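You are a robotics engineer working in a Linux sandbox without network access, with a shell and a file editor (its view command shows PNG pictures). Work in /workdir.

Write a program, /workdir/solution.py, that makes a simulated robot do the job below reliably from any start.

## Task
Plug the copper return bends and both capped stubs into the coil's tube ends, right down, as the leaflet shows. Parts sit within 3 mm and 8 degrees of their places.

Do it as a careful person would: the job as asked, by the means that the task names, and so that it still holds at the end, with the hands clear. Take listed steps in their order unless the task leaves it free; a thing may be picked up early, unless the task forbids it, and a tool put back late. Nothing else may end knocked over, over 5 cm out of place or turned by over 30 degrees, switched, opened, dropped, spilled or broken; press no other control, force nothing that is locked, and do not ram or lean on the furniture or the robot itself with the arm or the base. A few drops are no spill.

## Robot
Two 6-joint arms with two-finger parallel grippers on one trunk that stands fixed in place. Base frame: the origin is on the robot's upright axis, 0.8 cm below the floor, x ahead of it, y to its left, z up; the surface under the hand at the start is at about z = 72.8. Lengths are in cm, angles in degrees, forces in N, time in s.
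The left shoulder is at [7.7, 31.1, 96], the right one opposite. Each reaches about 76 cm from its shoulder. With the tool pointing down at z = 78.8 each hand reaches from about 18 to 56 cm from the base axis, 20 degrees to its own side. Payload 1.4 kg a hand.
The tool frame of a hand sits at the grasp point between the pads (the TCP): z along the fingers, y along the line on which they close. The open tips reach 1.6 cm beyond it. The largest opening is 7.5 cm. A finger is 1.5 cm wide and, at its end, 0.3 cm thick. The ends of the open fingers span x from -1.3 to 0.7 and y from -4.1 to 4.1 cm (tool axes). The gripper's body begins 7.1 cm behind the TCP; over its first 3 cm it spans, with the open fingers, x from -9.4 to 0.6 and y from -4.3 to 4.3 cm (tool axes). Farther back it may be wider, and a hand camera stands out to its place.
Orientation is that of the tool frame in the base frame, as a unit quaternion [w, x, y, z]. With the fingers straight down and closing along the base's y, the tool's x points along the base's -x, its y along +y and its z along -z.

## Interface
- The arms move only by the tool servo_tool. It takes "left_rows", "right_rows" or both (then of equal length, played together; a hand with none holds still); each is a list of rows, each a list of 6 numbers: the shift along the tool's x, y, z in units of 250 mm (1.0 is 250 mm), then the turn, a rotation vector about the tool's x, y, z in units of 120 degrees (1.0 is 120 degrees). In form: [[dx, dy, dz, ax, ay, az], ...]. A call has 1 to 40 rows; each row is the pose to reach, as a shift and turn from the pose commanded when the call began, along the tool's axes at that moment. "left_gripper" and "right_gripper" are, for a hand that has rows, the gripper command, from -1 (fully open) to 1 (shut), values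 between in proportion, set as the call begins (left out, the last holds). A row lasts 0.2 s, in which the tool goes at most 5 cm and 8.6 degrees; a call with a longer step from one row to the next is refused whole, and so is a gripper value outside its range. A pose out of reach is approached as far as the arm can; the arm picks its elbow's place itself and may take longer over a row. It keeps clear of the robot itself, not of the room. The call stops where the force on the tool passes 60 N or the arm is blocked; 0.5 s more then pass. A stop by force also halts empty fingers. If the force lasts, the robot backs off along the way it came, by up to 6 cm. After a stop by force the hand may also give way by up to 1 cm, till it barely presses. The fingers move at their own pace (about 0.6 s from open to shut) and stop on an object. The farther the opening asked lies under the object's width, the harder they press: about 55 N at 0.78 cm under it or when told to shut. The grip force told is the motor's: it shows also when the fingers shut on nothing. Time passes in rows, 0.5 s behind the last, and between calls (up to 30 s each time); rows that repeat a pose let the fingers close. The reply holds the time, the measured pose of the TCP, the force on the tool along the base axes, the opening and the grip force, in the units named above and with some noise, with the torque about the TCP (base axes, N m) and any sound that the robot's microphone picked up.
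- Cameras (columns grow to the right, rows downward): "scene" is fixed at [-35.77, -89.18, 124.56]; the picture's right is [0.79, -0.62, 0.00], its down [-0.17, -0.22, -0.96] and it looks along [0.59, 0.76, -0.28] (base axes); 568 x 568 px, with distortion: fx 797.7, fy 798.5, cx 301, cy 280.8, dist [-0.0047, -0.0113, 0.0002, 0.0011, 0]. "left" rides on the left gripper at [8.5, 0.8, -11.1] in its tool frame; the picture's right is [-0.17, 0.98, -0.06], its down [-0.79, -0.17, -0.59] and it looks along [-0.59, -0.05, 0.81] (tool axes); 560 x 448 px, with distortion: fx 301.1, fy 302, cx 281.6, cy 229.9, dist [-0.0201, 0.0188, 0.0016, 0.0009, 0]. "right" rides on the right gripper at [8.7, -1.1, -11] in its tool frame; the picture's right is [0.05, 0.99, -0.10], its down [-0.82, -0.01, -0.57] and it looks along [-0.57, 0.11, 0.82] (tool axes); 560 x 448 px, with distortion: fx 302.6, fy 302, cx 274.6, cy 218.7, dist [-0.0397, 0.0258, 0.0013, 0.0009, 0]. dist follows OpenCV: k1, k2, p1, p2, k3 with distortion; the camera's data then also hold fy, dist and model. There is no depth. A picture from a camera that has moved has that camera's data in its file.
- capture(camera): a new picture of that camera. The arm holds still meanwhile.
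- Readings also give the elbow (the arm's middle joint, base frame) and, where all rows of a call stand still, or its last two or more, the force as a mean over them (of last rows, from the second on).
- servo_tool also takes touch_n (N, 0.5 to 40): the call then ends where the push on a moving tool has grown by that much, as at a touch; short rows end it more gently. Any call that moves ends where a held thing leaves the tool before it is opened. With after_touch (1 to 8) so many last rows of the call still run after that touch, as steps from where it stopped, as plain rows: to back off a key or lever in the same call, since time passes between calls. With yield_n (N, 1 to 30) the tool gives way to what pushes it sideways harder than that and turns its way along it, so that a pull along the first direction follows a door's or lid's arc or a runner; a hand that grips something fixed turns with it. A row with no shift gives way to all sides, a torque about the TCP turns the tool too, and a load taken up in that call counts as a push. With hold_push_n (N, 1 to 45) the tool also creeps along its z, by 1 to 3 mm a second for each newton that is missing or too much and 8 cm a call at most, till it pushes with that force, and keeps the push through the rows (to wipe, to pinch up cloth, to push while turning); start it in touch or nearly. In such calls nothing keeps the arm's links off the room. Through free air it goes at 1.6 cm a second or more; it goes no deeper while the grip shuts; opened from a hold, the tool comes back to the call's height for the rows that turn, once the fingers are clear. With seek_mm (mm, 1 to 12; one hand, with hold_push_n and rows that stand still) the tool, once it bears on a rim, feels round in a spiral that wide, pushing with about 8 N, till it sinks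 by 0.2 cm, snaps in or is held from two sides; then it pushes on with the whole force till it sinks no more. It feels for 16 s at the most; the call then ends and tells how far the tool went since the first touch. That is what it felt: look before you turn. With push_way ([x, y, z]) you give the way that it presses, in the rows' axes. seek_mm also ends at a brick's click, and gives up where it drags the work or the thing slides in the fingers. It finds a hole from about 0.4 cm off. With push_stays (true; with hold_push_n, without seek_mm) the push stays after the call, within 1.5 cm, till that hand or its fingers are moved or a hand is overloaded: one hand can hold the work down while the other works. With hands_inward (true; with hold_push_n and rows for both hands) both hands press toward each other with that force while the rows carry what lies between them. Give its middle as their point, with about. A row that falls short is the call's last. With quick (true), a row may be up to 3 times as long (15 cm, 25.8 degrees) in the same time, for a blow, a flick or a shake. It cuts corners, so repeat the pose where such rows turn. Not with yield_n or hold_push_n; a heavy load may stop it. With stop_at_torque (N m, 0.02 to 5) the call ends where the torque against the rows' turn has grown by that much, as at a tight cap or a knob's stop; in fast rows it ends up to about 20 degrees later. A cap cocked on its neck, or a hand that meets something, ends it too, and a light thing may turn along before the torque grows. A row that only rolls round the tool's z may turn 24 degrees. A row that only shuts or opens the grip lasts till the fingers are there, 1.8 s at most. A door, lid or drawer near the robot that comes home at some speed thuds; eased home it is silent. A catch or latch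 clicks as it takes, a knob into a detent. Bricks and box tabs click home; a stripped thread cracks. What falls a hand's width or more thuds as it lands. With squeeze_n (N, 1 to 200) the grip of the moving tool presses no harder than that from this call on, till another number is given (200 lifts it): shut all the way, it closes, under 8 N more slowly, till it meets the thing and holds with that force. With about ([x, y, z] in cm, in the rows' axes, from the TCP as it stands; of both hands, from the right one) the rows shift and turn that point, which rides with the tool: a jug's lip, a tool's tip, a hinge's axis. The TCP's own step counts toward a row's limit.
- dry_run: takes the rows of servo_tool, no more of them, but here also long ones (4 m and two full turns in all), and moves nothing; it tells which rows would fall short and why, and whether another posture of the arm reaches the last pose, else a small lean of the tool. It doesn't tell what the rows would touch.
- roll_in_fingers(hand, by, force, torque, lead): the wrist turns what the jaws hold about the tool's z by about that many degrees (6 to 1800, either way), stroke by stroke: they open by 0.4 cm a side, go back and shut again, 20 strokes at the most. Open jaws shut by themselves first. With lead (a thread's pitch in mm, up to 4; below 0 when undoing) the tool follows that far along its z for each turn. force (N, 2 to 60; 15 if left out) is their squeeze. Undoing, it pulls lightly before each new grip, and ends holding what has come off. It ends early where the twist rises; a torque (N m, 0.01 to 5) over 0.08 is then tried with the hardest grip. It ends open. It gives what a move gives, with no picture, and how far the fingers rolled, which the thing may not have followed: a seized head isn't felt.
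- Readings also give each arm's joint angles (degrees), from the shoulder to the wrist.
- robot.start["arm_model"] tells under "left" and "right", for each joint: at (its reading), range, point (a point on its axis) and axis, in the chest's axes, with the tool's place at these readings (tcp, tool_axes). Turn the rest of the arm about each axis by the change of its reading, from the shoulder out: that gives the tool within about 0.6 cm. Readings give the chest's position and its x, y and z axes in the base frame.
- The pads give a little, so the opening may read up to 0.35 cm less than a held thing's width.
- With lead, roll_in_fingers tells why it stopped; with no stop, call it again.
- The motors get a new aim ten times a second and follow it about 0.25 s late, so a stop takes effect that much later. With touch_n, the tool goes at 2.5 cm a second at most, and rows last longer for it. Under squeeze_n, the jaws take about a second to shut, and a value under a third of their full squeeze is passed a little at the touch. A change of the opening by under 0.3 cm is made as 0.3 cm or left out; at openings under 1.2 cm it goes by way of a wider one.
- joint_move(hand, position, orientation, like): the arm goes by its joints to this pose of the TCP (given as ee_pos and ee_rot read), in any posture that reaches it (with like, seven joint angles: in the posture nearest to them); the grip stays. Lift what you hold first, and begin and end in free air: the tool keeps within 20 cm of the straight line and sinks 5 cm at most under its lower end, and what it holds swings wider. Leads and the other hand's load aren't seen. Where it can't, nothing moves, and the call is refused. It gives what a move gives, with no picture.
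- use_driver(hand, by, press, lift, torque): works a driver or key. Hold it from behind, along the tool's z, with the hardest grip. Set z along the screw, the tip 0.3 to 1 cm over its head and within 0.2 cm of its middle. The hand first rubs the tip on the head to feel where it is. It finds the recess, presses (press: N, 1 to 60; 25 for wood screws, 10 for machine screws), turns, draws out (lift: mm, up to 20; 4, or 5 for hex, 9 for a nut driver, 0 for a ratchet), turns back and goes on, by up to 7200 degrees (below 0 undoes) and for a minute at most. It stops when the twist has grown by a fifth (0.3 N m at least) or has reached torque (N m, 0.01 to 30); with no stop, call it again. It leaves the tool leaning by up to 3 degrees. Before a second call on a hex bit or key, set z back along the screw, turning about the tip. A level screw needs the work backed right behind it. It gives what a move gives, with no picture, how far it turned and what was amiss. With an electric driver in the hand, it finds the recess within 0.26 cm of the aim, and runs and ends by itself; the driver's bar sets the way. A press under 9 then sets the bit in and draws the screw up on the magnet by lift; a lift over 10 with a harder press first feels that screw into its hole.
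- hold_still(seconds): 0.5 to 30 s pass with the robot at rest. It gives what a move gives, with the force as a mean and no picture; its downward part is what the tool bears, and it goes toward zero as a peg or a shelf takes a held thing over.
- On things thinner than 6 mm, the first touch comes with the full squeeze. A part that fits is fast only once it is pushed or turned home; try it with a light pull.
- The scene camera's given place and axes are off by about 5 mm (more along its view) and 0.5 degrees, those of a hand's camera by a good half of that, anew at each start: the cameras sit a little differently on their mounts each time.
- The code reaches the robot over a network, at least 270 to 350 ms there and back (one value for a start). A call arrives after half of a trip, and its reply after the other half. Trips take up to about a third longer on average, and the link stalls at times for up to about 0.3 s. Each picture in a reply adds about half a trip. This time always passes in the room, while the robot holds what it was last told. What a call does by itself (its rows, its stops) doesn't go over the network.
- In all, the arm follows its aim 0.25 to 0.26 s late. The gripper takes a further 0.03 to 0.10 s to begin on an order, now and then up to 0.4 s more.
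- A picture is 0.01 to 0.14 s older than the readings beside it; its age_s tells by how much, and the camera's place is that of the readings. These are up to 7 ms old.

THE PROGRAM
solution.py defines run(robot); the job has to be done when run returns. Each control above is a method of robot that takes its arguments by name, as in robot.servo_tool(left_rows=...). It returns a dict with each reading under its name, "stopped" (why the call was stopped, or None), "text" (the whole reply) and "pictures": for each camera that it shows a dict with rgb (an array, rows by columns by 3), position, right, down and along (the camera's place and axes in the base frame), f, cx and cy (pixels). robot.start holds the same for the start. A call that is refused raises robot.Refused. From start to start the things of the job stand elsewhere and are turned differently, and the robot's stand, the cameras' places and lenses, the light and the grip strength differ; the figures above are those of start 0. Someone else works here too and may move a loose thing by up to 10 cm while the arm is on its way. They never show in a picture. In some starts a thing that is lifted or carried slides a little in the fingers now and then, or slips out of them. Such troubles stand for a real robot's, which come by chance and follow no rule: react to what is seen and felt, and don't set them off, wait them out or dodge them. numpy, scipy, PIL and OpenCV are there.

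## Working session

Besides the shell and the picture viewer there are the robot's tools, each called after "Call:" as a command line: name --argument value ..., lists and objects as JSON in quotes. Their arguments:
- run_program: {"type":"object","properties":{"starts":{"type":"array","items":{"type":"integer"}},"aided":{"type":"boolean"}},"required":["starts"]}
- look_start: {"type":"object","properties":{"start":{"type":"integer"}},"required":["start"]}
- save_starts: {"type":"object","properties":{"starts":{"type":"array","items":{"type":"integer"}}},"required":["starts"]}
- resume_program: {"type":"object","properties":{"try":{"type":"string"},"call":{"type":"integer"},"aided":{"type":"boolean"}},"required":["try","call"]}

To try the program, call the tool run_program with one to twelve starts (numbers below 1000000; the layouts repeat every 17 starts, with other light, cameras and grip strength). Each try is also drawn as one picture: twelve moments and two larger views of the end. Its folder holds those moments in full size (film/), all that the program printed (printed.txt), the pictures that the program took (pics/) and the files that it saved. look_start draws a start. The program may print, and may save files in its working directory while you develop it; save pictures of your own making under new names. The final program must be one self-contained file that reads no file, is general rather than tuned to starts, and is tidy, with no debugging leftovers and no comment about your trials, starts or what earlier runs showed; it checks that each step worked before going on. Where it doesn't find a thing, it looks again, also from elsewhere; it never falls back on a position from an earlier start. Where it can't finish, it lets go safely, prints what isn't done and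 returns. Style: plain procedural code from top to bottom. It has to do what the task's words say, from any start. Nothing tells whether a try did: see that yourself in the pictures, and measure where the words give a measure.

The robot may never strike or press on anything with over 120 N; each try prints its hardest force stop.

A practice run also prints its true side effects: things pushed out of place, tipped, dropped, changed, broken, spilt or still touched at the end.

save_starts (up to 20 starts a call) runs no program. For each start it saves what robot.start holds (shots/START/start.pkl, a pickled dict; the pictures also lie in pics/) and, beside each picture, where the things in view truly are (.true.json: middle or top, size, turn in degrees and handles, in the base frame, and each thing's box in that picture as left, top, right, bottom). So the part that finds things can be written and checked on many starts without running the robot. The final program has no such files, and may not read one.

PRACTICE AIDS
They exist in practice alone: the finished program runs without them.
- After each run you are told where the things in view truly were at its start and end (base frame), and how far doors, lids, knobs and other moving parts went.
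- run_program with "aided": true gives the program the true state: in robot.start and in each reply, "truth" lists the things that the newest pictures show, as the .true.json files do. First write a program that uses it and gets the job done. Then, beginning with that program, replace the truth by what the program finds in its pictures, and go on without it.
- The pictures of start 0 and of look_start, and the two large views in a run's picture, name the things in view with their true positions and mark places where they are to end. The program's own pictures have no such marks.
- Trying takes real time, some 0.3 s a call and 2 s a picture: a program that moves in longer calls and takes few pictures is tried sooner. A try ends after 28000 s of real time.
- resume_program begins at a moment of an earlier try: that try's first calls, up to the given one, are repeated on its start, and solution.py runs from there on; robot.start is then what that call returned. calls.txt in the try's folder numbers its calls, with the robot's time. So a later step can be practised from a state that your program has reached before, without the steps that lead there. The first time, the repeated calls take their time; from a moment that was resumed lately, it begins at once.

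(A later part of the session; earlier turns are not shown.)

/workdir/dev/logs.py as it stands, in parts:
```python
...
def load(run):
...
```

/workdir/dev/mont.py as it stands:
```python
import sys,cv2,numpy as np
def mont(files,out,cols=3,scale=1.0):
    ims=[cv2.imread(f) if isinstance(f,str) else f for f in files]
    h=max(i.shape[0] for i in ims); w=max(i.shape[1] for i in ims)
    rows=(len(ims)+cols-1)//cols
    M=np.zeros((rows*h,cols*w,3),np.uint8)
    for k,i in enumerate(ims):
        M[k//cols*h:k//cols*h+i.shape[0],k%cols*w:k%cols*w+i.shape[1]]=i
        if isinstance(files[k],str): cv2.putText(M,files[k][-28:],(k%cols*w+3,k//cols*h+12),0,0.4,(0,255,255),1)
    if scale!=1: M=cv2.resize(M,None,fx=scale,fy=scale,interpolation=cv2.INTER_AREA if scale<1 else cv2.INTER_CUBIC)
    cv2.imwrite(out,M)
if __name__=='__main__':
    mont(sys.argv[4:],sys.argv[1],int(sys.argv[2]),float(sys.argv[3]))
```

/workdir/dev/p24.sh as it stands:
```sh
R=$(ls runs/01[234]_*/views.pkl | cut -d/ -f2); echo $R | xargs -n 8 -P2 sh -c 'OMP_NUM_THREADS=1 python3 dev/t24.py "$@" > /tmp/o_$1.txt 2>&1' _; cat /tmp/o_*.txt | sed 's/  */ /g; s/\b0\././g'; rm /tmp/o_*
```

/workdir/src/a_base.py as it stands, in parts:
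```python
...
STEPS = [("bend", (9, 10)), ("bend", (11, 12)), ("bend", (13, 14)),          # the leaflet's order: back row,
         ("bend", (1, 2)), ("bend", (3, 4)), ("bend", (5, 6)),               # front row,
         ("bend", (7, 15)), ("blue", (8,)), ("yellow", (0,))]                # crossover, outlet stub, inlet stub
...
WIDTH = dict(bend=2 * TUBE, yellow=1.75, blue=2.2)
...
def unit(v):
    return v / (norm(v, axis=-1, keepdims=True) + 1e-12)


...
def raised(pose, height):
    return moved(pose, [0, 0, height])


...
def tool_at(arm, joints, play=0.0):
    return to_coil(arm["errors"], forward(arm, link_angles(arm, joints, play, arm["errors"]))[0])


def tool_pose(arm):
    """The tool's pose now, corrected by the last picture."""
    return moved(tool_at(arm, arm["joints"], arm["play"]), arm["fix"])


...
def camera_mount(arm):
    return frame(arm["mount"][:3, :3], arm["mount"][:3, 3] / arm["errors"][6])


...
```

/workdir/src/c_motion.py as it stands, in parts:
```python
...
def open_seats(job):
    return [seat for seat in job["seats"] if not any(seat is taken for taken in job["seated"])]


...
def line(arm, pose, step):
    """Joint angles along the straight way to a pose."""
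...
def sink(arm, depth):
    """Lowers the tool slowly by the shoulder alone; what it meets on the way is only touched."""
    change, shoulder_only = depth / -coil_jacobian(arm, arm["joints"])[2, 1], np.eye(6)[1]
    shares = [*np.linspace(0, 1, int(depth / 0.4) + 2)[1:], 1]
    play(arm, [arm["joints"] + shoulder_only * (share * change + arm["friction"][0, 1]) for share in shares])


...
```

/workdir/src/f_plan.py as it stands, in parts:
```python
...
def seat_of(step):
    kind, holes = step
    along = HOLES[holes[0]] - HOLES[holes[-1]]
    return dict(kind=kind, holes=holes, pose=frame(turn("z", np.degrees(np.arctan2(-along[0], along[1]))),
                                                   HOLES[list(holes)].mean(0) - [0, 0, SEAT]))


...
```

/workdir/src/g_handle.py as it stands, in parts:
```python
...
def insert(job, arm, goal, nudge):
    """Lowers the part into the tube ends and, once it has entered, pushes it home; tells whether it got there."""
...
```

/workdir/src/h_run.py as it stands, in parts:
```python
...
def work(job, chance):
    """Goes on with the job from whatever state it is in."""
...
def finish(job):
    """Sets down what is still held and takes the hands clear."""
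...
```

```bash
cd /workdir && cat > dev/t28.py <<'E'
import sys,time,traceback;sys.path.insert(0,'dev')
import fake
from fake import *
N=[0,0]
def send(arm,commands,opening=None):
    arm['joints']=arm['command']=commands[-1];N[0]+=1;N[1]+=len(commands)
    if opening is not None: arm['opening']=max(opening,WIDTH[open_seats(job)[0]['kind']] if open_seats(job) else 0)
def follow(arm,path,opening=None,rest=2):
    send(arm,path,opening)
    if arm['held']: X.append(min(tool_at(arm,q)[0,3] for q in path[len(path)//5:]))
    return True
fake.send=send;fake.follow=follow;fake.snap=lambda a:dict(camera=tool_pose(a)@camera_mount(a))
fake.sight_part=lambda v,k,p,*a,**kw:(p,1.);fake.keep=fake.true_off=lambda *a:None;fake.survey=lambda j:None;fake.silhouette=lambda *a:[[]]
def two(job,things):
    if any(a['held'] for a in job['arms']):
        p=things[-1]['pose'][:3,3];e=[(tool_pose(a)@camera_mount(a))[:3,3]-p for a in job['arms']];AN[len(job['seated'])]=(int(np.degrees(np.arccos(unit(e[0])@unit(e[1])))),int(max(map(norm,e))))
    return []
fake.two_views=two;fake.trim=lambda *a:None;fake.sink=lambda a,d:send(a,line(a,raised(tool_pose(a),-d),1));fake.push=lambda a,p,f:fake.sink(a,.2)
for run in sys.argv[1:]:
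    A=pickle.load(open(f'runs/{run}/views.pkl','rb'))[1];arms=[A['left'],A['right']];G=[];fake.say=lambda *a:G.append(a);t0=time.time();arms[0]['partner'],arms[1]['partner']=arms[::-1]
    job=dict(arms=arms,loose=pickle.load(open(f'runs/{run}/parts.pkl','rb')),seated=[],seats=[seat_of(s) for s in STEPS]);N[:]=0,0;AN={};X=[]
    for i in range(4):
        try: work(job,i);finish(job);break
        except Setback as e: print('  ',len(job['seated']),e,[f.name for f in traceback.extract_tb(e.__traceback__)][2:],[g[3:7] for g in G if g[0]=='PLAN'][-1])
    print(run[9:],len(job['seated']),int(time.time()-t0),'s',N,'angles',[a for a,d in AN.values()],'far',max(d for a,d in AN.values()),'x',int(min(X)))
E
sed 's/t24/t28/' dev/p24.sh > dev/p28.sh; sh dev/p28.sh
```

```text
0 9 18 s [161, 1236] angles [102, 111, 100, 98, 107, 108, 51, 61, 76] far 32 x -16
10 9 16 s [160, 1242] angles [112, 71, 111, 106, 107, 98, 133, 70, 75] far 29 x -15
11 9 17 s [161, 1254] angles [87, 92, 87, 82, 92, 87, 28, 52, 56] far 35 x -16
12 9 21 s [159, 1271] angles [90, 106, 96, 103, 116, 103, 35, 71, 73] far 36 x -14
13 9 18 s [161, 1276] angles [93, 85, 83, 89, 91, 80, 32, 67, 69] far 35 x -14
2 9 18 s [161, 1276] angles [91, 93, 92, 105, 102, 101, 29, 65, 67] far 36 x -14
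3 9 19 s [160, 1287] angles [48, 103, 109, 96, 88, 76, 59, 57, 71] far 32 x -13
4 9 18 s [162, 1338] angles [31, 92, 89, 30, 94, 85, 53, 52, 54] far 35 x -15
6 9 20 s [163, 1302] angles [98, 108, 48, 101, 99, 86, 31, 67, 73] far 35 x -13
8 9 17 s [159, 1238] angles [90, 89, 100, 93, 101, 94, 43, 67, 66] far 32 x -20
9 9 17 s [161, 1273] angles [89, 91, 95, 91, 93, 79, 48, 58, 68] far 36 x -14
1 9 17 s [161, 1230] angles [97, 102, 98, 106, 113, 98, 42, 69, 71] far 35 x -24
15 9 18 s [159, 1237] angles [102, 98, 100, 105, 107, 101, 29, 62, 71] far 35 x -13
16 9 18 s [161, 1245] angles [94, 87, 86, 91, 102, 98, 36, 63, 67] far 35 x -15
5 9 19 s [157, 1341] angles [42, 88, 83, 28, 102, 98, 53, 54, 68] far 36 x -14
```

Call:
run_program --starts '[7,10,14,4]' --aided true

```text
start 7: the program ran to its end; ended at 1131 s after 740 calls; force stops 0; side effects: none; picture: runs/014_start7/film.png
truly, at the start (base frame, cm): return bend middle [40.3, 14.6, 75.4], turned -42.0 degrees; return bend middle [44.2, 22.4, 75.4], turned 90.0 degrees; return bend middle [48.3, 28.9, 74.5], turned 16.0 degrees; return bend middle [54.7, 29.3, 74.5], turned -26.0 degrees; return bend middle [44.0, -25.3, 75.4], turned 90.0 degrees; return bend middle [48.9, -25.3, 75.4], turned 90.0 degrees; return bend middle [53.8, -25.3, 75.4], turned 90.0 degrees; yellow capped inlet stub middle [36.2, -20.7, 77.1], turned -159.0 degrees; blue capped outlet stub middle [39.2, -27.5, 77.1], turned -22.0 degrees; evaporator coil middle [51.4, -1.5, 80.0], turned -90.0 degrees; coil job board middle [46.5, -1.5, 73.6], turned -90.0 degrees; coil leaflet middle [68.0, -15.0, 85.9], turned -90.0 degrees
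truly, at the end (base frame, cm): return bend middle [49.8, 6.9, 87.2], turned -90.0 degrees; return bend middle [53.0, 5.0, 87.2], turned 90.0 degrees; return bend middle [49.7, -0.5, 87.2], turned -90.0 degrees; return bend middle [52.9, -2.4, 87.2], turned -90.0 degrees; return bend middle [51.3, -14.4, 87.2], turned -30.0 degrees; return bend middle [52.9, -9.8, 87.2], turned 90.0 degrees; return bend middle [49.7, -7.9, 87.2], turned 90.0 degrees; yellow capped inlet stub middle [49.8, 12.4, 88.9], turned -148.0 degrees; blue capped outlet stub middle [53.0, 10.6, 88.9], turned -36.0 degrees; sponge middle [62.1, -48.1, 74.3]
truly, parts that move: degreaser spray trigger turns from 0 (shut) to 20 (open) degrees: -0 at the start, -0 to -0 on the way, -0 at the end; thermostat dial turns from -50 (shut) to 50 (open) degrees: -50 at the start, -50 to -50 on the way, -50 at the end; long nose pliers handle turns from 0 (shut) to 35 (open) degrees: -0 at the start, -0 to -0 on the way, -0 at the end
9 of 9 parts are in place.
calls 741 real 1534 cpu 83

start 10: the program ran to its end; ended at 1630 s after 958 calls; force stops 0; side effects: bend is still touched; picture: runs/014_start10/film.png
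truly, at the start (base frame, cm): return bend middle [27.5, 11.2, 74.1], turned -113.0 degrees; return bend middle [34.8, 10.6, 74.5], turned -100.0 degrees; return bend middle [42.5, 23.0, 74.5], turned 84.0 degrees; return bend middle [31.2, -16.1, 74.5], turned -102.0 degrees; return bend middle [32.4, -32.1, 72.3], turned -8.0 degrees; return bend middle [37.1, -33.7, 72.3], turned -77.0 degrees; yellow capped inlet stub middle [24.5, -15.8, 75.3], turned -18.0 degrees; blue capped outlet stub middle [25.8, -20.7, 76.2], turned -174.0 degrees; evaporator coil middle [42.7, -1.3, 79.1], turned -96.0 degrees; coil job board middle [37.8, -0.8, 72.7], turned -96.0 degrees; coil leaflet middle [57.8, -16.3, 85.0], turned -96.0 degrees; sponge middle [48.8, -44.9, 73.3]; paint brush middle [57.5, 23.8, 72.5], turned -89.0 degrees
truly, at the end (base frame, cm): return bend middle [41.6, -11.9, 86.4], turned -100.0 degrees; return bend middle [44.2, 2.8, 86.4], turned -100.0 degrees; return bend middle [41.3, 5.2, 86.4], turned 80.0 degrees; return bend middle [39.9, -2.1, 86.4], turned 80.0 degrees; return bend middle [42.9, -4.5, 86.4], turned -100.0 degrees; return bend middle [32.4, -32.1, 72.3], turned -8.0 degrees; return bend middle [37.1, -33.7, 72.3], turned -77.0 degrees; yellow capped inlet stub middle [24.5, -15.8, 75.3], turned -18.0 degrees; blue capped outlet stub middle [25.8, -20.7, 76.2], turned -175.0 degrees; evaporator coil middle [41.4, -3.4, 79.1], turned -100.0 degrees; coil job board middle [37.8, -0.8, 72.7], turned -96.0 degrees; coil leaflet middle [57.8, -16.3, 85.0], turned -96.0 degrees; long nose pliers handle middle [68.9, -6.8, 72.7], turned to -0.0 degrees (shut 0.0, open 35.0); paint brush middle [57.5, 23.8, 72.5], turned -89.0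 degrees; long nose pliers middle [71.2, -9.1, 72.5], turned -92.0 degrees; wire brush middle [67.4, 20.3, 73.8], turned -94.0 degrees
truly, parts that move: degreaser spray trigger turns from 0 (shut) to 20 (open) degrees: -0 at the start, -0 to -0 on the way, -0 at the end; long nose pliers handle turns from 0 (shut) to 35 (open) degrees: -0 at the start, -0 to -0 on the way, -0 at the end; bench scale tare button slides from 0 (shut) to 2 (open) mm: -0 at the start, -0 to -0 on the way, -0 at the end
Setback with 4 parts in: the part would not go in.
Setback with 4 parts in: the part would not go in.
Setback with 4 parts in: the part sits badly in the fingers.
Setback with 4 parts in: the arm was held up.
Setback with 4 parts in: a move was refused: row 1 steps farther than a row can; nothing moved.
Setback with 4 parts in: a move was refused: row 1 steps farther than a row can; nothing moved.
The right hand is not clear: a move was refused: row 1 steps farther than a row can; nothing moved.
The right hand is not clear: a move was refused: row 1 steps farther than a row can; nothing moved.
Not done: return bend in tube ends (3, 4).
Not done: return bend in tube ends (5, 6).
Not done: return bend in tube ends (7, 15).
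Not done: blue capped outlet stub in tube ends (8,).
Not done: yellow capped inlet stub in tube ends (0,).
4 of 9 parts are in place.
calls 959 real 2216 cpu 200

start 14: the program ran to its end; ended at 2294 s after 1308 calls; force stops 0; side effects: bend is still touched; picture: runs/014_start14/film.png
truly, at the start (base frame, cm): return bend middle [30.6, 25.3, 73.5], turned 52.0 degrees; return bend middle [36.9, 39.8, 73.9], turned 95.0 degrees; return bend middle [41.6, 40.2, 73.9], turned 95.0 degrees; return bend middle [40.2, 47.9, 73.0], turned -5.0 degrees; return bend middle [38.4, 1.9, 73.9], turned 49.0 degrees; return bend middle [46.0, -13.1, 73.0], turned 3.0 degrees; return bend middle [50.3, -4.8, 73.9], turned 95.0 degrees; yellow capped inlet stub middle [34.0, -6.3, 75.5], turned 33.0 degrees; blue capped outlet stub middle [35.6, -14.3, 74.7], turned -96.0 degrees; evaporator coil middle [45.9, 17.7, 78.3], turned -85.0 degrees; coil job board middle [41.3, 17.3, 72.2], turned -85.0 degrees; paint brush middle [54.9, 45.8, 72.0], turned -78.0 degrees; sponge middle [58.9, -25.8, 72.9]; coil leaflet middle [63.9, 5.8, 84.5], turned -85.0 degrees; wire brush middle [63.4, 42.4, 73.2], turned -70.0 degrees
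truly, at the end (base frame, cm): return bend middle [34.5, 32.0, 72.6], turned 66.0 degrees; return bend middle [43.9, 25.5, 85.1], turned -85.0 degrees; return bend middle [30.6, 45.5, 97.7], turned 26.0 degrees; return bend middle [47.8, 16.9, 85.1], turned -85.0 degrees; return bend middle [47.1, 24.0, 85.1], turned 95.0 degrees; return bend middle [46.0, -13.1, 73.0], turned 3.0 degrees; return bend middle [48.3, 9.9, 85.1], turned 95.0 degrees; yellow capped inlet stub middle [34.1, -6.3, 75.5], turned 33.0 degrees; blue capped outlet stub middle [35.6, -14.3, 74.7], turned -96.0 degrees; paint brush middle [54.9, 45.8, 72.0], turned -78.0 degrees; evaporator coil middle [46.1, 17.7, 78.3], turned -85.0 degrees; coil job board middle [41.4, 17.3, 72.2], turned -85.0 degrees; wire brush middle [63.4, 42.4, 73.2], turned -70.0 degrees; sponge middle [58.9, -25.8, 72.9]
truly, parts that move: long nose pliers handle turns from 0 (shut) to 35 (open) degrees: -0 at the start, -0 to -0 on the way, -0 at the end; degreaser spray trigger turns from 0 (shut) to 20 (open) degrees: -0 at the start, -0 to -0 on the way, -0 at the end
Setback with 0 parts in: the part would not go in.
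Setback with 2 parts in: the part slipped out of the fingers.
Setback with 3 parts in: the part would not go in.
Setback with 4 parts in: the part would not go in.
Setback with 4 parts in: the arm was held up.
Setback with 4 parts in: the part sits badly in the fingers.
Setback with 4 parts in: the part sits badly in the fingers.
Setback with 4 parts in: there is no place to put the part down.
Setback with 4 parts in: there is no place to put the part down.
The left hand is not clear: there is no place to put the part down.
Not done: return bend in tube ends (3, 4).
Not done: return bend in tube ends (5, 6).
Not done: return bend in tube ends (7, 15).
Not done: blue capped outlet stub in tube ends (8,).
Not done: yellow capped inlet stub in tube ends (0,).
4 of 9 parts are in place.
calls 1309 real 2947 cpu 206

start 4: the program ran to its end; ended at 1000 s after 620 calls; force stops 0; side effects: none; picture: runs/014_start4/film.png
truly, at the start (base frame, cm): return bend middle [44.7, 29.3, 74.0], turned -68.0 degrees; return bend middle [48.5, 36.0, 74.0], turned 91.0 degrees; return bend middle [53.5, 36.1, 74.0], turned 91.0 degrees; return bend middle [61.1, 36.6, 74.0], turned -87.0 degrees; return bend middle [49.5, -12.7, 74.0], turned 91.0 degrees; return bend middle [54.4, -12.6, 74.0], turned 91.0 degrees; return bend middle [60.6, -20.4, 73.1], turned 78.0 degrees; yellow capped inlet stub middle [40.3, -13.8, 74.8], turned -56.0 degrees; blue capped outlet stub middle [44.4, -17.2, 75.7], turned 164.0 degrees
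truly, at the end (base frame, cm): return bend middle [56.7, -1.4, 86.0], turned -30.0 degrees; return bend middle [57.9, 18.5, 86.0], turned 91.0 degrees; return bend middle [54.6, 20.3, 86.0], turned 91.0 degrees; return bend middle [54.8, 12.8, 86.0], turned -89.0 degrees; return bend middle [58.1, 10.9, 86.0], turned 91.0 degrees; return bend middle [54.9, 5.2, 86.0], turned 91.0 degrees; return bend middle [58.2, 3.3, 86.0], turned 91.0 degrees; yellow capped inlet stub middle [54.5, 26.0, 87.8], turned -11.0 degrees; blue capped outlet stub middle [57.8, 24.2, 87.8], turned -133.0 degrees
truly, parts that move: long nose pliers handle turns from 0 (shut) to 35 (open) degrees: -0 at the start, -0 to -0 on the way, -0 at the end; degreaser spray trigger turns from 0 (shut) to 20 (open) degrees: -0 at the start, -0 to -0 on the way, -0 at the end
9 of 9 parts are in place.
calls 621 real 1311 cpu 75
```

```bash
cd /workdir && wc -l src/*.py dev/devlog.py && cat dev/n.sh && cat src/a_base.py
```

```text
  285 src/a_base.py
  339 src/b_vision.py
  263 src/c_motion.py
  110 src/d_survey.py
  110 src/e_parts.py
  104 src/f_plan.py
  199 src/g_handle.py
   81 src/h_run.py
   51 dev/devlog.py
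 1542 total
#!/bin/bash
cut -c1-220 runs/$1/note.txt | sed 's/  */ /g; s/\[ /[/g; s/ \]/]/g; s/\b0\././g' | grep -v "TEXT None \['stops"
"""Plugs the return bends and the capped stubs into the evaporator coil.

All places are kept in the coil's frame: the origin lies amid the rims of the tube ends, x points to the back row,
y to the left and z up.  Its unit is 1/3.6 of the tube pitch, about a centimetre.  Each arm learns from its own
pictures of the coil where that frame is, how large the unit is and how far its joints are off.
"""
from itertools import product

import cv2
import numpy as np
from numpy.linalg import inv, norm, solve
from scipy import ndimage
from scipy.linalg import block_diag
from scipy.optimize import linear_sum_assignment
from scipy.sparse.csgraph import dijkstra
from scipy.spatial.distance import cdist
from scipy.spatial.transform import Rotation

# ---------------------------------------------------------------- shapes and figures

PITCH, CUP_RADIUS, CUP_HEIGHT = 3.6, 0.77, 1.51
HOLES = np.array([[row * PITCH * 3 ** 0.5 / 4, (3.5 - row / 4 - i) * PITCH, 0] for row in (-1, 1) for i in range(8)])
STEPS = [("bend", (9, 10)), ("bend", (11, 12)), ("bend", (13, 14)),          # the leaflet's order: back row,
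         ("bend", (1, 2)), ("bend", (3, 4)), ("bend", (5, 6)),               # front row,
         ("bend", (7, 15)), ("blue", (8,)), ("yellow", (0,))]                # crossover, outlet stub, inlet stub
NAMES = dict(bend="return bend", blue="blue capped outlet stub", yellow="yellow capped inlet stub")
TUBE, LEG, APEX, SEAT = 0.565, 1.34, 3.14, 1.1
BENCH, BOARD, RACK = LEVELS = -13.4, -12.5, -11.5
BENCH_EDGE = -17.2
BOXES = np.array([[(-3.5, -15.6, BOARD), (3.5, 15.6, -CUP_HEIGHT)],          # finned block
                  [(-3.9, -16.4, BOARD), (3.9, 16.4, -4.2)],                 # its end brackets
                  [(-4.8, -16.4, BOARD), (4.8, 16.4, BOARD + 0.6)],          # its foot
                  [(-15.1, -28.3, BENCH), (5.6, 28.3, BOARD)],               # job board
                  [(-14.0, 19.3, BOARD), (4.5, 26.8, RACK)],                 # racks
                  [(-14.0, -26.8, BOARD), (4.5, -19.3, RACK)]])
COPPER, YELLOW, BLUE, PLAIN = range(4)
PROFILES = {                                                                 # from, to, radius, radius, colour
    "yellow": [(0, 0.95, TUBE, TUBE, COPPER), (0.95, 1.4, 0.6, 0.6, PLAIN), (1.4, 2.05, TUBE, TUBE, COPPER),
               (2.05, 2.55, TUBE, 0.9, PLAIN), (2.55, 4.95, 0.9, 0.9, COPPER), (4.95, 5.6, 0.9, 0.4, PLAIN),
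               (5.6, 6.9, 0.57, 0.57, YELLOW)],
    "blue": [(0, 0.95, TUBE, TUBE, COPPER), (0.95, 1.4, 0.6, 0.6, PLAIN), (1.4, 4.35, TUBE, TUBE, COPPER),
             (4.35, 5.65, 1.15, 1.15, PLAIN), (5.65, 6.9, 0.93, 0.93, BLUE)]}
GRIP_HEIGHT = dict(bend=APEX, yellow=4.0, blue=5.4)
WIDTH = dict(bend=2 * TUBE, yellow=1.75, blue=2.2)
GAPE, LIFT, HOVER = 1.2, 2.5, 4.5                                            # spare opening; heights over rest and seat
FINGER = np.array([(0.80, 2.21, -5.40), (0.68, 0.74, -1.59), (0.65, 0.16, 1.60),       # outline, y from the pad
                   (-0.35, -0.05, 1.11), (-1.72, -0.03, -0.28), (-4.57, 0.16, -3.51)])
FINGER_BALLS = np.array([(0.4, 0.1, 1.35, 0.25), (-0.25, 0.1, 1.0, 0.22), (0.35, 0.25, 0.3, 0.3), (-0.9, 0.15, 0.3, 0.22),
                         (-1.6, 0.15, -0.4, 0.25), (0.25, 0.4, -1.0, 0.4), (-3.0, 0.2, -2.0, 0.35),
                         (-1.2, 0.35, -1.7, 0.4), (0.1, 0.6, -2.5, 0.6), (-4.5, 0.3, -3.8, 0.5), (-2.3, 0.7, -4, 0.8),
                         (-0.1, 0.9, -4.1, 0.9), (-6.5, 0.5, -5.3, 0.7), (-8.7, 0.5, -6.3, 0.9), (-0.4, 1.1, -5.8, 1.3)])
BODY_BALLS = np.array([(x, y, -9, 2.8) for x in (-7.2, -4.4, -1.6) for y in (-2.3, 2.3)] +
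                      [(-4.5, 0, -13, 3.7), (-4.5, 0, -17, 4), (3.5, 0, -12.5, 1.8), (9, 0, -12, 3)])
JOINTS = [0, 1, 3, 4, 5, 6]
STIFFNESS = np.array([80, 80, 80, 10, 10, 10.0])                             # N m / rad
FRICTION = np.radians([0.3, 1.3, 1.0, 0.85, 0.8, 0.7])
RELUCTANCE = [900, 1e6, 150, 3, 3, 3]                                        # to use a joint for fine moves
BACKLASH = np.radians([0.3, 0.1, 0.05, 0.1, 0.17, 0.17])
# An arm's errors: the coil's place, turn and scale, five joint offsets, three sags, three shares of the backlash.
USUAL_ERRORS = np.r_[50, 0, 85.5, 0, 0, 0, 1.02, np.zeros(5), 0.08, 0.05, 0.35, 0.8, 0.9, 0.8]
ERROR_WIDTHS = np.r_[30, 30, 1.5, 0.3, 0.3, 30, 0.05, 1.2, 1.2, 3, 3, 3, 0.04, 0.06, 0.3, 0.3, 0.5, 0.5]
ROW_UNITS = np.repeat([25, np.radians(120)], 3)
COIL_VIEWS = [(2, 30, 35, 27), (2, 10, 60, 25), (2, -20, 45, 26), (3, -45, 30, 22),    # y, twist, slope, distance
              (4, -75, 45, 20), (8, -95, 15, 21), (5, 65, 25, 22), (3, 95, 45, 21)]
SIDE_VIEWS = [(-10, 3, 0, 38, 0), (-10, 8, 40, 10, 0), (-10, 13, 80, 30, 50),          # x, y, twist, slope, swing
              (-6, 26, 50, 42, 55), (-4, 27, 0, 2, 0), (-7, 27, 0, 50, 0), (-6, 26, -70, 38, -60)]
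WIDER_VIEWS = [(-8, 38, 0, 45, -20), (-6, 38, 30, 10, 0), (4, 34, 0, 35, 25), (6, 24, 0, 25, -35), (6, 20, 0, 8, 0),
               (-12, 18, 0, 45, -45), (-10, 0, 0, 45, -35), (-9, 5, 0, 50, 35)]
DOWN = np.diag([-1.0, 1, -1])
RANDOM = np.random.default_rng(0)


class Setback(Exception):
    """A step did not work out."""


# ---------------------------------------------------------------- poses

def unit(v):
    return v / (norm(v, axis=-1, keepdims=True) + 1e-12)


def spin(vector):
    return cv2.Rodrigues(np.asarray(vector, float))[0]


def turn(axis, degrees):
    return spin(np.eye(3)["xyz".index(axis)] * np.radians(degrees))


def frame(rotation=np.eye(3), place=(0, 0, 0)):
    pose = np.eye(4)
    pose[:3, :3], pose[:3, 3] = rotation, place
    return pose


def squared(matrix):
    u, _, v = np.linalg.svd(matrix)
    return u @ v


def carry(pose, points):
    return np.asarray(points) @ pose[:3, :3].T + pose[:3, 3]


def gap(pose, other):
    """The shift and rotation vector that lead from other to pose."""
    return np.r_[pose[:3, 3] - other[:3, 3], Rotation.from_matrix(pose[:3, :3] @ other[:3, :3].T).as_rotvec()]


def moved(pose, by):
    """The pose after a shift and, if six numbers are given, a rotation about its own origin."""
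    return frame(spin(by[3:]) @ pose[:3, :3] if len(by) > 3 else pose[:3, :3], pose[:3, 3] + by[:3])


def raised(pose, height):
    return moved(pose, [0, 0, height])


def backed(pose, distance):
    return pose @ frame(place=(0, 0, -distance))


def spread(shift, degrees):
    return np.diag(np.r_[np.broadcast_to(shift, 3), np.broadcast_to(np.radians(degrees), 3)] ** 2)


# ---------------------------------------------------------------- the arms' kinematics

def read_pose(reply, side):
    w, x, y, z = reply[side + "_ee_rot"]
    return frame(Rotation.from_quat([x, y, z, w]).as_matrix(), reply[side + "_ee_pos"])


def camera_pose(picture):
    return frame(squared(np.c_[picture["right"], picture["down"], picture["along"]]), picture["position"])


def make_arm(robot, side):
    start = robot.start
    model = start["arm_model"][side]
    chest = frame(squared(np.array(start["chest axes"]).T), start["chest position"])
    at = np.radians(model["at"])[JOINTS]
    tool = chest @ frame(squared(np.array(model["tool_axes"]).T), model["tcp"])
    picture = start["pictures"].get(side) or robot.capture(camera=side)["pictures"][side]
    mount = inv(tool) @ camera_pose(picture)
    return dict(robot=robot, side=side, sign=1 if side == "left" else -1, at=at, tool=tool, told_mount=mount,
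                mount=mount, range=np.radians(model["range"])[JOINTS],
                points=carry(chest, np.array(model["point"])[JOINTS]),
                axes=unit(np.array(model["axis"])[JOINTS] @ chest[:3, :3].T), command=at, adrift=False, joints=at,
                play=np.zeros(6), friction=np.array([FRICTION, FRICTION]), stiction=np.array([FRICTION, FRICTION]) * 1.4,
                opening=start[side + "_opening"], held=None, fix=np.zeros(6), sightings=[], fingers_seen=False,
                errors=USUAL_ERRORS.copy())


def forward(arm, joints):
    """The tool's pose in the base frame, its Jacobian and a point of each joint."""
    rotation, shift = np.eye(3), np.zeros(3)
    axes, points = np.empty((6, 3)), np.empty((6, 3))
    for i, change in enumerate(joints - arm["at"]):
        axes[i], points[i] = rotation @ arm["axes"][i], rotation @ arm["points"][i] + shift
        rotation = rotation @ spin(arm["axes"][i] * change)
        shift = points[i] - rotation @ arm["points"][i]
    pose = frame(rotation, shift) @ arm["tool"]
    lever = pose[:3, 3] - points
    swing = axes[:, [1, 2, 0]] * lever[:, [2, 0, 1]] - axes[:, [2, 0, 1]] * lever[:, [1, 2, 0]]
    return pose, np.vstack([swing.T, axes.T]), points


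def link_angles(arm, joints, play, errors):
    """Where the links truly stand: the readings with their offsets, the sag under weight and the gears' play."""
    pose, jacobian, points = forward(arm, joints)
    centres = np.array([(points[1] + points[2]) / 2, (points[2] + points[3]) / 2, carry(pose, [-4.5, 0, -13])])
    outward = np.array([jacobian[4, 1], -jacobian[3, 1], 0])
    weights = np.array([0.13, 0.09, 0.14])
    torque = np.array([weights[i:] @ ((centres[i:] - points[i + 1]) @ outward) for i in range(3)])
    slack = BACKLASH * play * np.r_[errors[15], 1, 1, 1, errors[16:18]]
    return joints + np.radians(np.r_[0, errors[7:12]] + np.r_[0, errors[12:15] * torque, 0, 0]) + slack


def to_coil(errors, pose):
    pose = inv(frame(spin(np.radians(errors[3:6])), errors[:3])) @ pose
    return frame(pose[:3, :3], pose[:3, 3] / errors[6])


def to_base(errors, pose):
    return frame(spin(np.radians(errors[3:6])), errors[:3]) @ frame(pose[:3, :3], pose[:3, 3] * errors[6])


def tool_at(arm, joints, play=0.0):
    return to_coil(arm["errors"], forward(arm, link_angles(arm, joints, play, arm["errors"]))[0])


def tool_pose(arm):
    """The tool's pose now, corrected by the last picture."""
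    return moved(tool_at(arm, arm["joints"], arm["play"]), arm["fix"])


def coil_jacobian(arm, joints):
    errors = arm["errors"]
    jacobian, back = forward(arm, link_angles(arm, joints, 0.0, errors))[1], spin(-np.radians(errors[3:6]))
    return np.vstack([back @ jacobian[:3] / errors[6], back @ jacobian[3:]])


def camera_mount(arm):
    return frame(arm["mount"][:3, :3], arm["mount"][:3, 3] / arm["errors"][6])


def inverse(arm, pose, joints=None):
    """Joint angles for a pose in the base frame, limits aside; None if there are none."""
    if joints is None:
        wrist = carry(pose, [-4.5, 0, -16.5]) - arm["points"][0]
        if norm(wrist) > 63:
            return None
        joints = np.r_[np.arctan2(wrist[1], wrist[0]) * arm["axes"][0, 2], np.radians([35, 75, 40, 90, 0])]
        rest, jacobian, _ = forward(arm, joints)
        joints[5] = gap(pose, rest)[3:] @ jacobian[3:, 5]
    weight = np.array([1, 1, 1, 20, 20, 20.0])
    for _ in range(14):
        now, jacobian, _ = forward(arm, joints)
        miss = gap(pose, now) * weight
        if norm(miss) < 2e-3:
            return joints
        jacobian = jacobian * weight[:, None]
        step = solve(jacobian.T @ jacobian + 0.05 * np.eye(6), jacobian.T @ miss)
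        joints = joints + step * min(1, 0.6 / np.abs(step).max())
    return None


def leeway(arm, joints):
    """Degrees to the nearest joint limit or to a stretched elbow."""
    return np.degrees(min((joints - arm["range"][:, 0]).min(), (arm["range"][:, 1] - joints).min(),
                          joints[2] - 0.3, 1.35 - abs(joints[4] - np.pi / 2)))


def reach(arm, pose, near=None, margin=5.0):
    """The readings at which the tool truly has this pose in the coil's frame; None if out of reach."""
    links = inverse(arm, to_base(arm["errors"], pose), near)
    if links is None:
        return None
    joints = 2 * links - link_angles(arm, links, 0.0, arm["errors"])
    return joints if leeway(arm, joints) > margin else None


def note_joints(arm, joints):
    change = joints - arm["joints"]
    arm["play"] = np.clip(arm["play"] - change / BACKLASH, -1, 1)
    arm["fix"] = arm["fix"] * np.exp(-(norm(change) / 0.5) ** 2)
    arm["joints"] = joints


def note_reply(arm, reply):
    joints = np.radians(reply[arm["side"] + "_joint angles"])[JOINTS]
    pose, jacobian, _ = forward(arm, joints)
    weight = np.array([100, 100, 100, 900, 900, 900.0])
    jacobian, miss = jacobian * weight[:, None], gap(read_pose(reply, arm["side"]), pose) * weight
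    note_joints(arm, joints + solve(jacobian.T @ jacobian + 1200 ** 2 * np.eye(6), jacobian.T @ miss))
    arm["opening"] = reply[arm["side"] + "_opening"]


def pose_doubt(arm):
    """Covariance of the tool's pose as reckoned from the joints."""
    jacobian = coil_jacobian(arm, arm["joints"]) * np.radians([0.14, 0.08, 0.08, 0.15, 0.2, 0.2])
    return jacobian @ jacobian.T + spread(0.06, 0.15)


def calibrate(arm):
    """Fits the coil's place and size and the joints' errors to all sightings of the coil."""
    def misses(errors):
        rows = []
        for seen in arm["sightings"]:
            pose = forward(arm, link_angles(arm, seen["joints"], seen["play"], errors))[0] @ arm["mount"]
            rows.append(seen["weight"] @ gap(seen["tool"], to_coil(errors, pose) @ inv(seen["mount"])))
        return np.array(rows)

    errors = arm["errors"]
    for round_ in range(4):
        miss = misses(errors)
        slope = np.array([(misses(errors + 1e-4 * e) - miss).ravel() / 1e-4 for e in np.eye(len(errors))]).T
        trust = np.repeat(1 / (1 + (miss ** 2).mean(1) / 6 * (round_ > 1)), 6)
        errors = errors - solve(slope.T @ (slope * trust[:, None]) + np.diag(ERROR_WIDTHS ** -2.0),
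                                slope.T @ (trust * miss.ravel()) + (errors - USUAL_ERRORS) / ERROR_WIDTHS ** 2)
    arm["errors"], arm["fix"] = errors, np.zeros(6)
    return np.sqrt((misses(errors) ** 2).mean(1))
```

```bash
cd /workdir && cat src/c_motion.py
```

```text
# ---------------------------------------------------------------- keeping clear

def placed_balls(pose, balls):
    return np.c_[carry(pose, balls[:, :3]), balls[:, 3]]


def hand_balls(opening):
    fingers = FINGER_BALLS + [0, opening / 2, 0, 0]
    return np.vstack([fingers, fingers * [1, -1, 1, 1], BODY_BALLS])


def link_balls(arm, joints):
    """Balls that fill the arm from its foot to the wrist."""
    points, errors = forward(arm, joints)[2], arm["errors"]
    points = np.vstack([points[:1], np.linspace(*points[1:3], 6)[:-1], np.linspace(*points[2:4], 5), points[4:]])
    return np.c_[(points - errors[:3]) @ spin(np.radians(errors[3:6])) / errors[6], np.full(len(points), 4.5)]


def shoulder(arm):
    return link_balls(arm, arm["joints"])[0, :3]


def thing_balls(things):
    return np.vstack([placed_balls(thing["pose"], SHAPES[thing["kind"]]["balls"][::2]) for thing in things])


def load_balls(arm):
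    """The hand with what it holds, in the tool's frame."""
    return np.vstack([hand_balls(arm["opening"])] + ([thing_balls([arm["held"]])] if arm["held"] else []))


def all_but(job, part=None):
    return [thing for thing in job["loose"] + job["seated"] if thing is not part]


def open_seats(job):
    return [seat for seat in job["seats"] if not any(seat is taken for taken in job["seated"])]


def on_coil(part):
    return part["pose"][2, 3] > -4


def obstacles(job, arm, but=None):
    """Balls that fill the tube ends, the parts and the other arm."""
    other = arm["partner"]
    return np.vstack([thing_balls([CUPS] + all_but(job, but)),
                      placed_balls(tool_pose(other), load_balls(other)[::2]) + [0, 0, 0, 1.5],
                      link_balls(other, other["joints"]) + [0, 0, 0, 1.5]])


def free_space(arm, balls, others):
    """Each ball's distance from the bench, the coil, the leaflet, the tools behind, the robot's stand and others."""
    points, (x, y, z) = balls[:, :3], balls[:, :3].T
    outside = np.maximum(BOXES[:, 0] - points[:, None], points[:, None] - BOXES[:, 1])
    base = carry(to_base(arm["errors"], np.eye(4)), points * arm["errors"][6])
    return np.min([(norm(np.maximum(outside, 0), axis=2) + np.minimum(outside.max(2), 0)).min(1), z - BENCH,
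                   np.max([(5.7 + 0.5 * (z - BENCH) - x) * 0.89, y - 10, -36 - y, z - BENCH - 27], 0),
                   np.maximum(8 - x, z - BENCH - 4), np.max([2.5 - x, y + 36, z - BENCH - 3.5], 0),
                   np.minimum(np.maximum(base[:, 0] - 15, base[:, 2] - 90), base[:, 0] - 5),
                   (cdist(points, others[:, :3]) - others[:, 3]).min(1)], 0) - balls[:, 3]


def link_room(arm, joints, hand, others):
    """How far the forearm is from all things, and the hand's balls from the upper arm."""
    links = link_balls(arm, joints)
    return min(free_space(arm, links[7:], others).min(), (cdist(links[:5, :3], hand[:, :3]) - hand[:, 3]).min() - 4.5)


def clearance(arm, joints, others):
    hand = placed_balls(tool_at(arm, joints), load_balls(arm))
    return min(free_space(arm, hand, others).min(), link_room(arm, joints, hand, others))


def sweep(arm, start, goal, step):
    """Evenly spaced joint angles after start up to goal; no part of the hand goes much over step between two."""
    poses = [forward(arm, joints)[0] for joints in np.linspace(start, goal, 7)]
    longest = 6 * max(max(norm(d[:3]), 24 * norm(d[3:])) for d in map(gap, poses[1:], poses))
    return list(np.linspace(start, goal, int(longest / step) + 2)[1:])


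def passable(arm, start, goal, others):
    """Whether the way between two postures keeps clear; near its ends it may be as tight as they are."""
    ends = [(tool_at(arm, q)[:3, 3], clearance(arm, q, others) - 0.3) for q in (start, goal)]
    for joints in sweep(arm, start, goal, 1.8)[:-1]:
        place = tool_at(arm, joints)[:3, 3]
        if clearance(arm, joints, others) < min([2.0] + [room + 0.08 * norm(place - end) for end, room in ends]):
            return False
    return True


def way_points(arm, start, goal):
    """Postures worth trying on the way: above both ends, and scattered between them."""
    found = [start + share * (goal - start) + RANDOM.normal([0, -0.25, -0.1, 0.1, 0, 0], 0.3)
             for share in RANDOM.uniform(-0.1, 1.1, 60)]
    for joints, height, pull in product((start, goal), (4, 10, 17, 23), (0, 4, 9, -4)):
        pose = tool_at(arm, joints)
        inward = unit((shoulder(arm) - pose[:3, 3]) * [1, 1, 0])
        found.append(reach(arm, moved(pose, inward * pull + [0, 0, height]), joints))
    return [joints for joints in found if joints is not None and leeway(arm, joints) > 5]


def route(arm, goal, others):
    """The shortest chain of postures found that leads clear of everything to the goal; None if there is none."""
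    stops = [arm["joints"], goal]
    if passable(arm, *stops, others):
        return stops
    stops += [joints for joints in way_points(arm, *stops) if clearance(arm, joints, others) > 2.3]
    places = np.array(stops) * [5, 5, 4, 2, 2, 1]
    lengths, tried = cdist(places, places) + 0.5, set()
    while len(tried) < 400:
        chain, onward = [0], dijkstra(lengths, indices=1, return_predecessors=True)[1]
        if onward[0] < 0:
            break
        while chain[-1] != 1:
            chain.append(onward[chain[-1]])
        for a, b in set(zip(chain, chain[1:])) - tried:
            tried.add((a, b))
            if not passable(arm, stops[a], stops[b], others):
                lengths[a, b] = lengths[b, a] = 0
                break
        else:
            return [stops[i] for i in chain]
    return None


# ---------------------------------------------------------------- moving

def send(arm, commands, opening=None):
    """Sends joint commands as rows; gives why the call ended early, if it did."""
    side, origin = arm["side"], inv(forward(arm, arm["command"])[0])
    order = {side + "_rows": [(gap(origin @ forward(arm, c)[0], np.eye(4)) / ROW_UNITS).tolist() for c in commands]}
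    if opening is not None:
        order[side + "_gripper"] = float(np.clip(1 - opening / 3.75, -1, 1))
    try:
        reply = arm["robot"].servo_tool(quick=True, **order)
    except arm["robot"].Refused as refusal:
        raise Setback(f"a move was refused: {refusal}")
    arm["command"] = commands[-1]
    note_reply(arm, reply)
    note_reply(arm["partner"], reply)
    return reply["stopped"] or ("out of reach" if "out of reach" in reply["text"] else None)


def anchor(arm):
    """Makes the commanded pose known again by a joint move to where the tool is."""
    pose = forward(arm, arm["joints"])[0]
    arm["command"], arm["adrift"] = arm["joints"], False
    try:
        note_reply(arm, arm["robot"].joint_move(
            hand=arm["side"], position=pose[:3, 3].tolist(), like=np.degrees(np.insert(arm["joints"], 2, 0)).tolist(),
            orientation=np.roll(Rotation.from_matrix(pose[:3, :3]).as_quat(), 1).tolist()))
    except arm["robot"].Refused:
        arm["adrift"] = True


def play(arm, commands, opening=None):
    """Plays joint commands and sees that they ran and that a held part is still there."""
    trouble = send(arm, commands, opening)
    if trouble:
        anchor(arm["partner"])
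        anchor(arm)
    if arm["held"] and arm["opening"] < 0.45:
        arm["held"] = None
        raise Setback("the part slipped out of the fingers")
    return not trouble


def follow(arm, path, opening=None, rest=2):
    """Leads the joints along a path, with each command ahead by what the joint's friction holds back."""
    commands, before, last, way = [], arm["joints"], arm["joints"], np.zeros(6)
    for joints in path:
        going = np.abs(joints - last) > np.radians(0.12)
        way, last = np.where(going, np.sign(joints - last), way), np.where(going, joints, last)
        commands.append(joints + way * np.where(way > 0, *arm["friction"]))
    commands += commands[-1:] * rest
    if not all(play(arm, commands[first:first + 40], opening) for first in range(0, len(commands), 40)):
        return False
    lag = np.clip((arm["command"] - arm["joints"]) * way, 0.4 * FRICTION, 1.8 * FRICTION)
    telling = np.array([way > 0, way < 0]) & ((arm["joints"] - before) * way > np.radians(0.8))
    arm["friction"] += 0.4 * (rest == 2) * telling * (lag - arm["friction"])
    return True


def travel(arm, goal, others, opening=None):
    """Goes to a posture round all obstacles."""
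    if opening is not None and abs(opening - arm["opening"]) > 0.3:
        play(arm, [arm["command"]] * 3, opening)
    for _ in range(2):
        chain = None if goal is None else route(arm, goal, others)
        if chain is None:
            raise Setback("there is no clear way")
        path = []
        for a, b in zip(chain, chain[1:]):
            stretch = sweep(arm, a, b, 3.0)
            path += [(a + stretch[0]) / 2] + stretch[:-1] + [b - (b - a) / len(stretch) / 3, b]
        arrived = follow(arm, path, rest=3)
        if arm["adrift"]:
            anchor(arm["partner"])
            anchor(arm)
        if arrived:
            return
    raise Setback("the arm was held up")


def line(arm, pose, step):
    """Joint angles along the straight way to a pose."""
    start, path, way = tool_at(arm, arm["joints"]), [arm["joints"]], gap(pose, tool_pose(arm))
    for share in np.linspace(0, 1, int(max(norm(way[:3]), 15 * norm(way[3:])) / step) + 2)[1:]:
        path.append(reach(arm, moved(start, share * way), path[-1], 2.0))
        if path[-1] is None:
            raise Setback("a pose is out of reach")
    return path[1:]


def glide(arm, pose, opening=None):
    if not follow(arm, line(arm, pose, 0.6), opening):
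        raise Setback("the arm was held up")


def point_jacobian(arm, point):
    """How a point given in the tool's frame shifts, and how the tool turns, with each joint."""
    jacobian = coil_jacobian(arm, arm["joints"])
    jacobian[:3] += np.cross(jacobian[3:].T, tool_pose(arm)[:3, :3] @ point).T
    return jacobian


def trim(arm, rider, goal, weight, enough):
    """Brings a frame that rides on the tool to its goal by flicks of the joints that overcome friction by a hair."""
    for _ in range(6):
        jacobian = point_jacobian(arm, rider[:3, 3])
        slope, miss = weight @ jacobian, weight @ gap(goal, tool_pose(arm) @ rider)
        change = solve(slope.T @ slope + np.diag(RELUCTANCE) + 0.02 * np.outer(jacobian[2], jacobian[2]), slope.T @ miss)
        change = np.clip(change, -0.04, 0.04) * (norm(slope, axis=0) * np.abs(change) > enough / 2.5)
        if norm(slope @ change) < enough:
            return
        calm, way, far = arm["joints"], np.sign(change), np.abs(change) > np.radians(0.7)
        last = calm + far * (change + way * np.where(way > 0, *arm["friction"]))
        flick = np.where(far, last, calm + 2.6 * change + way * np.where(way > 0, *arm["stiction"]))
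        play(arm, [calm, flick] + [last] * (1 + far.any()))
        say("    trim", np.degrees(change), np.degrees(arm["joints"] - calm))
        short = np.clip(2 * (calm + change - arm["joints"]) * way, -0.005, 0.005) * ~far
        arm["stiction"] = np.clip(arm["stiction"] + short * [way > 0, way < 0], 0.6 * FRICTION, 2.8 * FRICTION)


def sink(arm, depth):
    """Lowers the tool slowly by the shoulder alone; what it meets on the way is only touched."""
    change, shoulder_only = depth / -coil_jacobian(arm, arm["joints"])[2, 1], np.eye(6)[1]
    shares = [*np.linspace(0, 1, int(depth / 0.4) + 2)[1:], 1]
    play(arm, [arm["joints"] + shoulder_only * (share * change + arm["friction"][0, 1]) for share in shares])


def push(arm, point, force):
    """Presses straight down at a point of the tool's frame, by winding each soft joint up for its torque."""
    torques = point_jacobian(arm, point)[2] / 100 * -force
    command = line(arm, raised(tool_pose(arm), -0.2), 1)[-1] + torques / STIFFNESS
    play(arm, [(command + arm["command"]) / 2] + [command] * 3)


def relax(arm):
    play(arm, [(arm["joints"] + arm["command"]) / 2, arm["joints"]])
```

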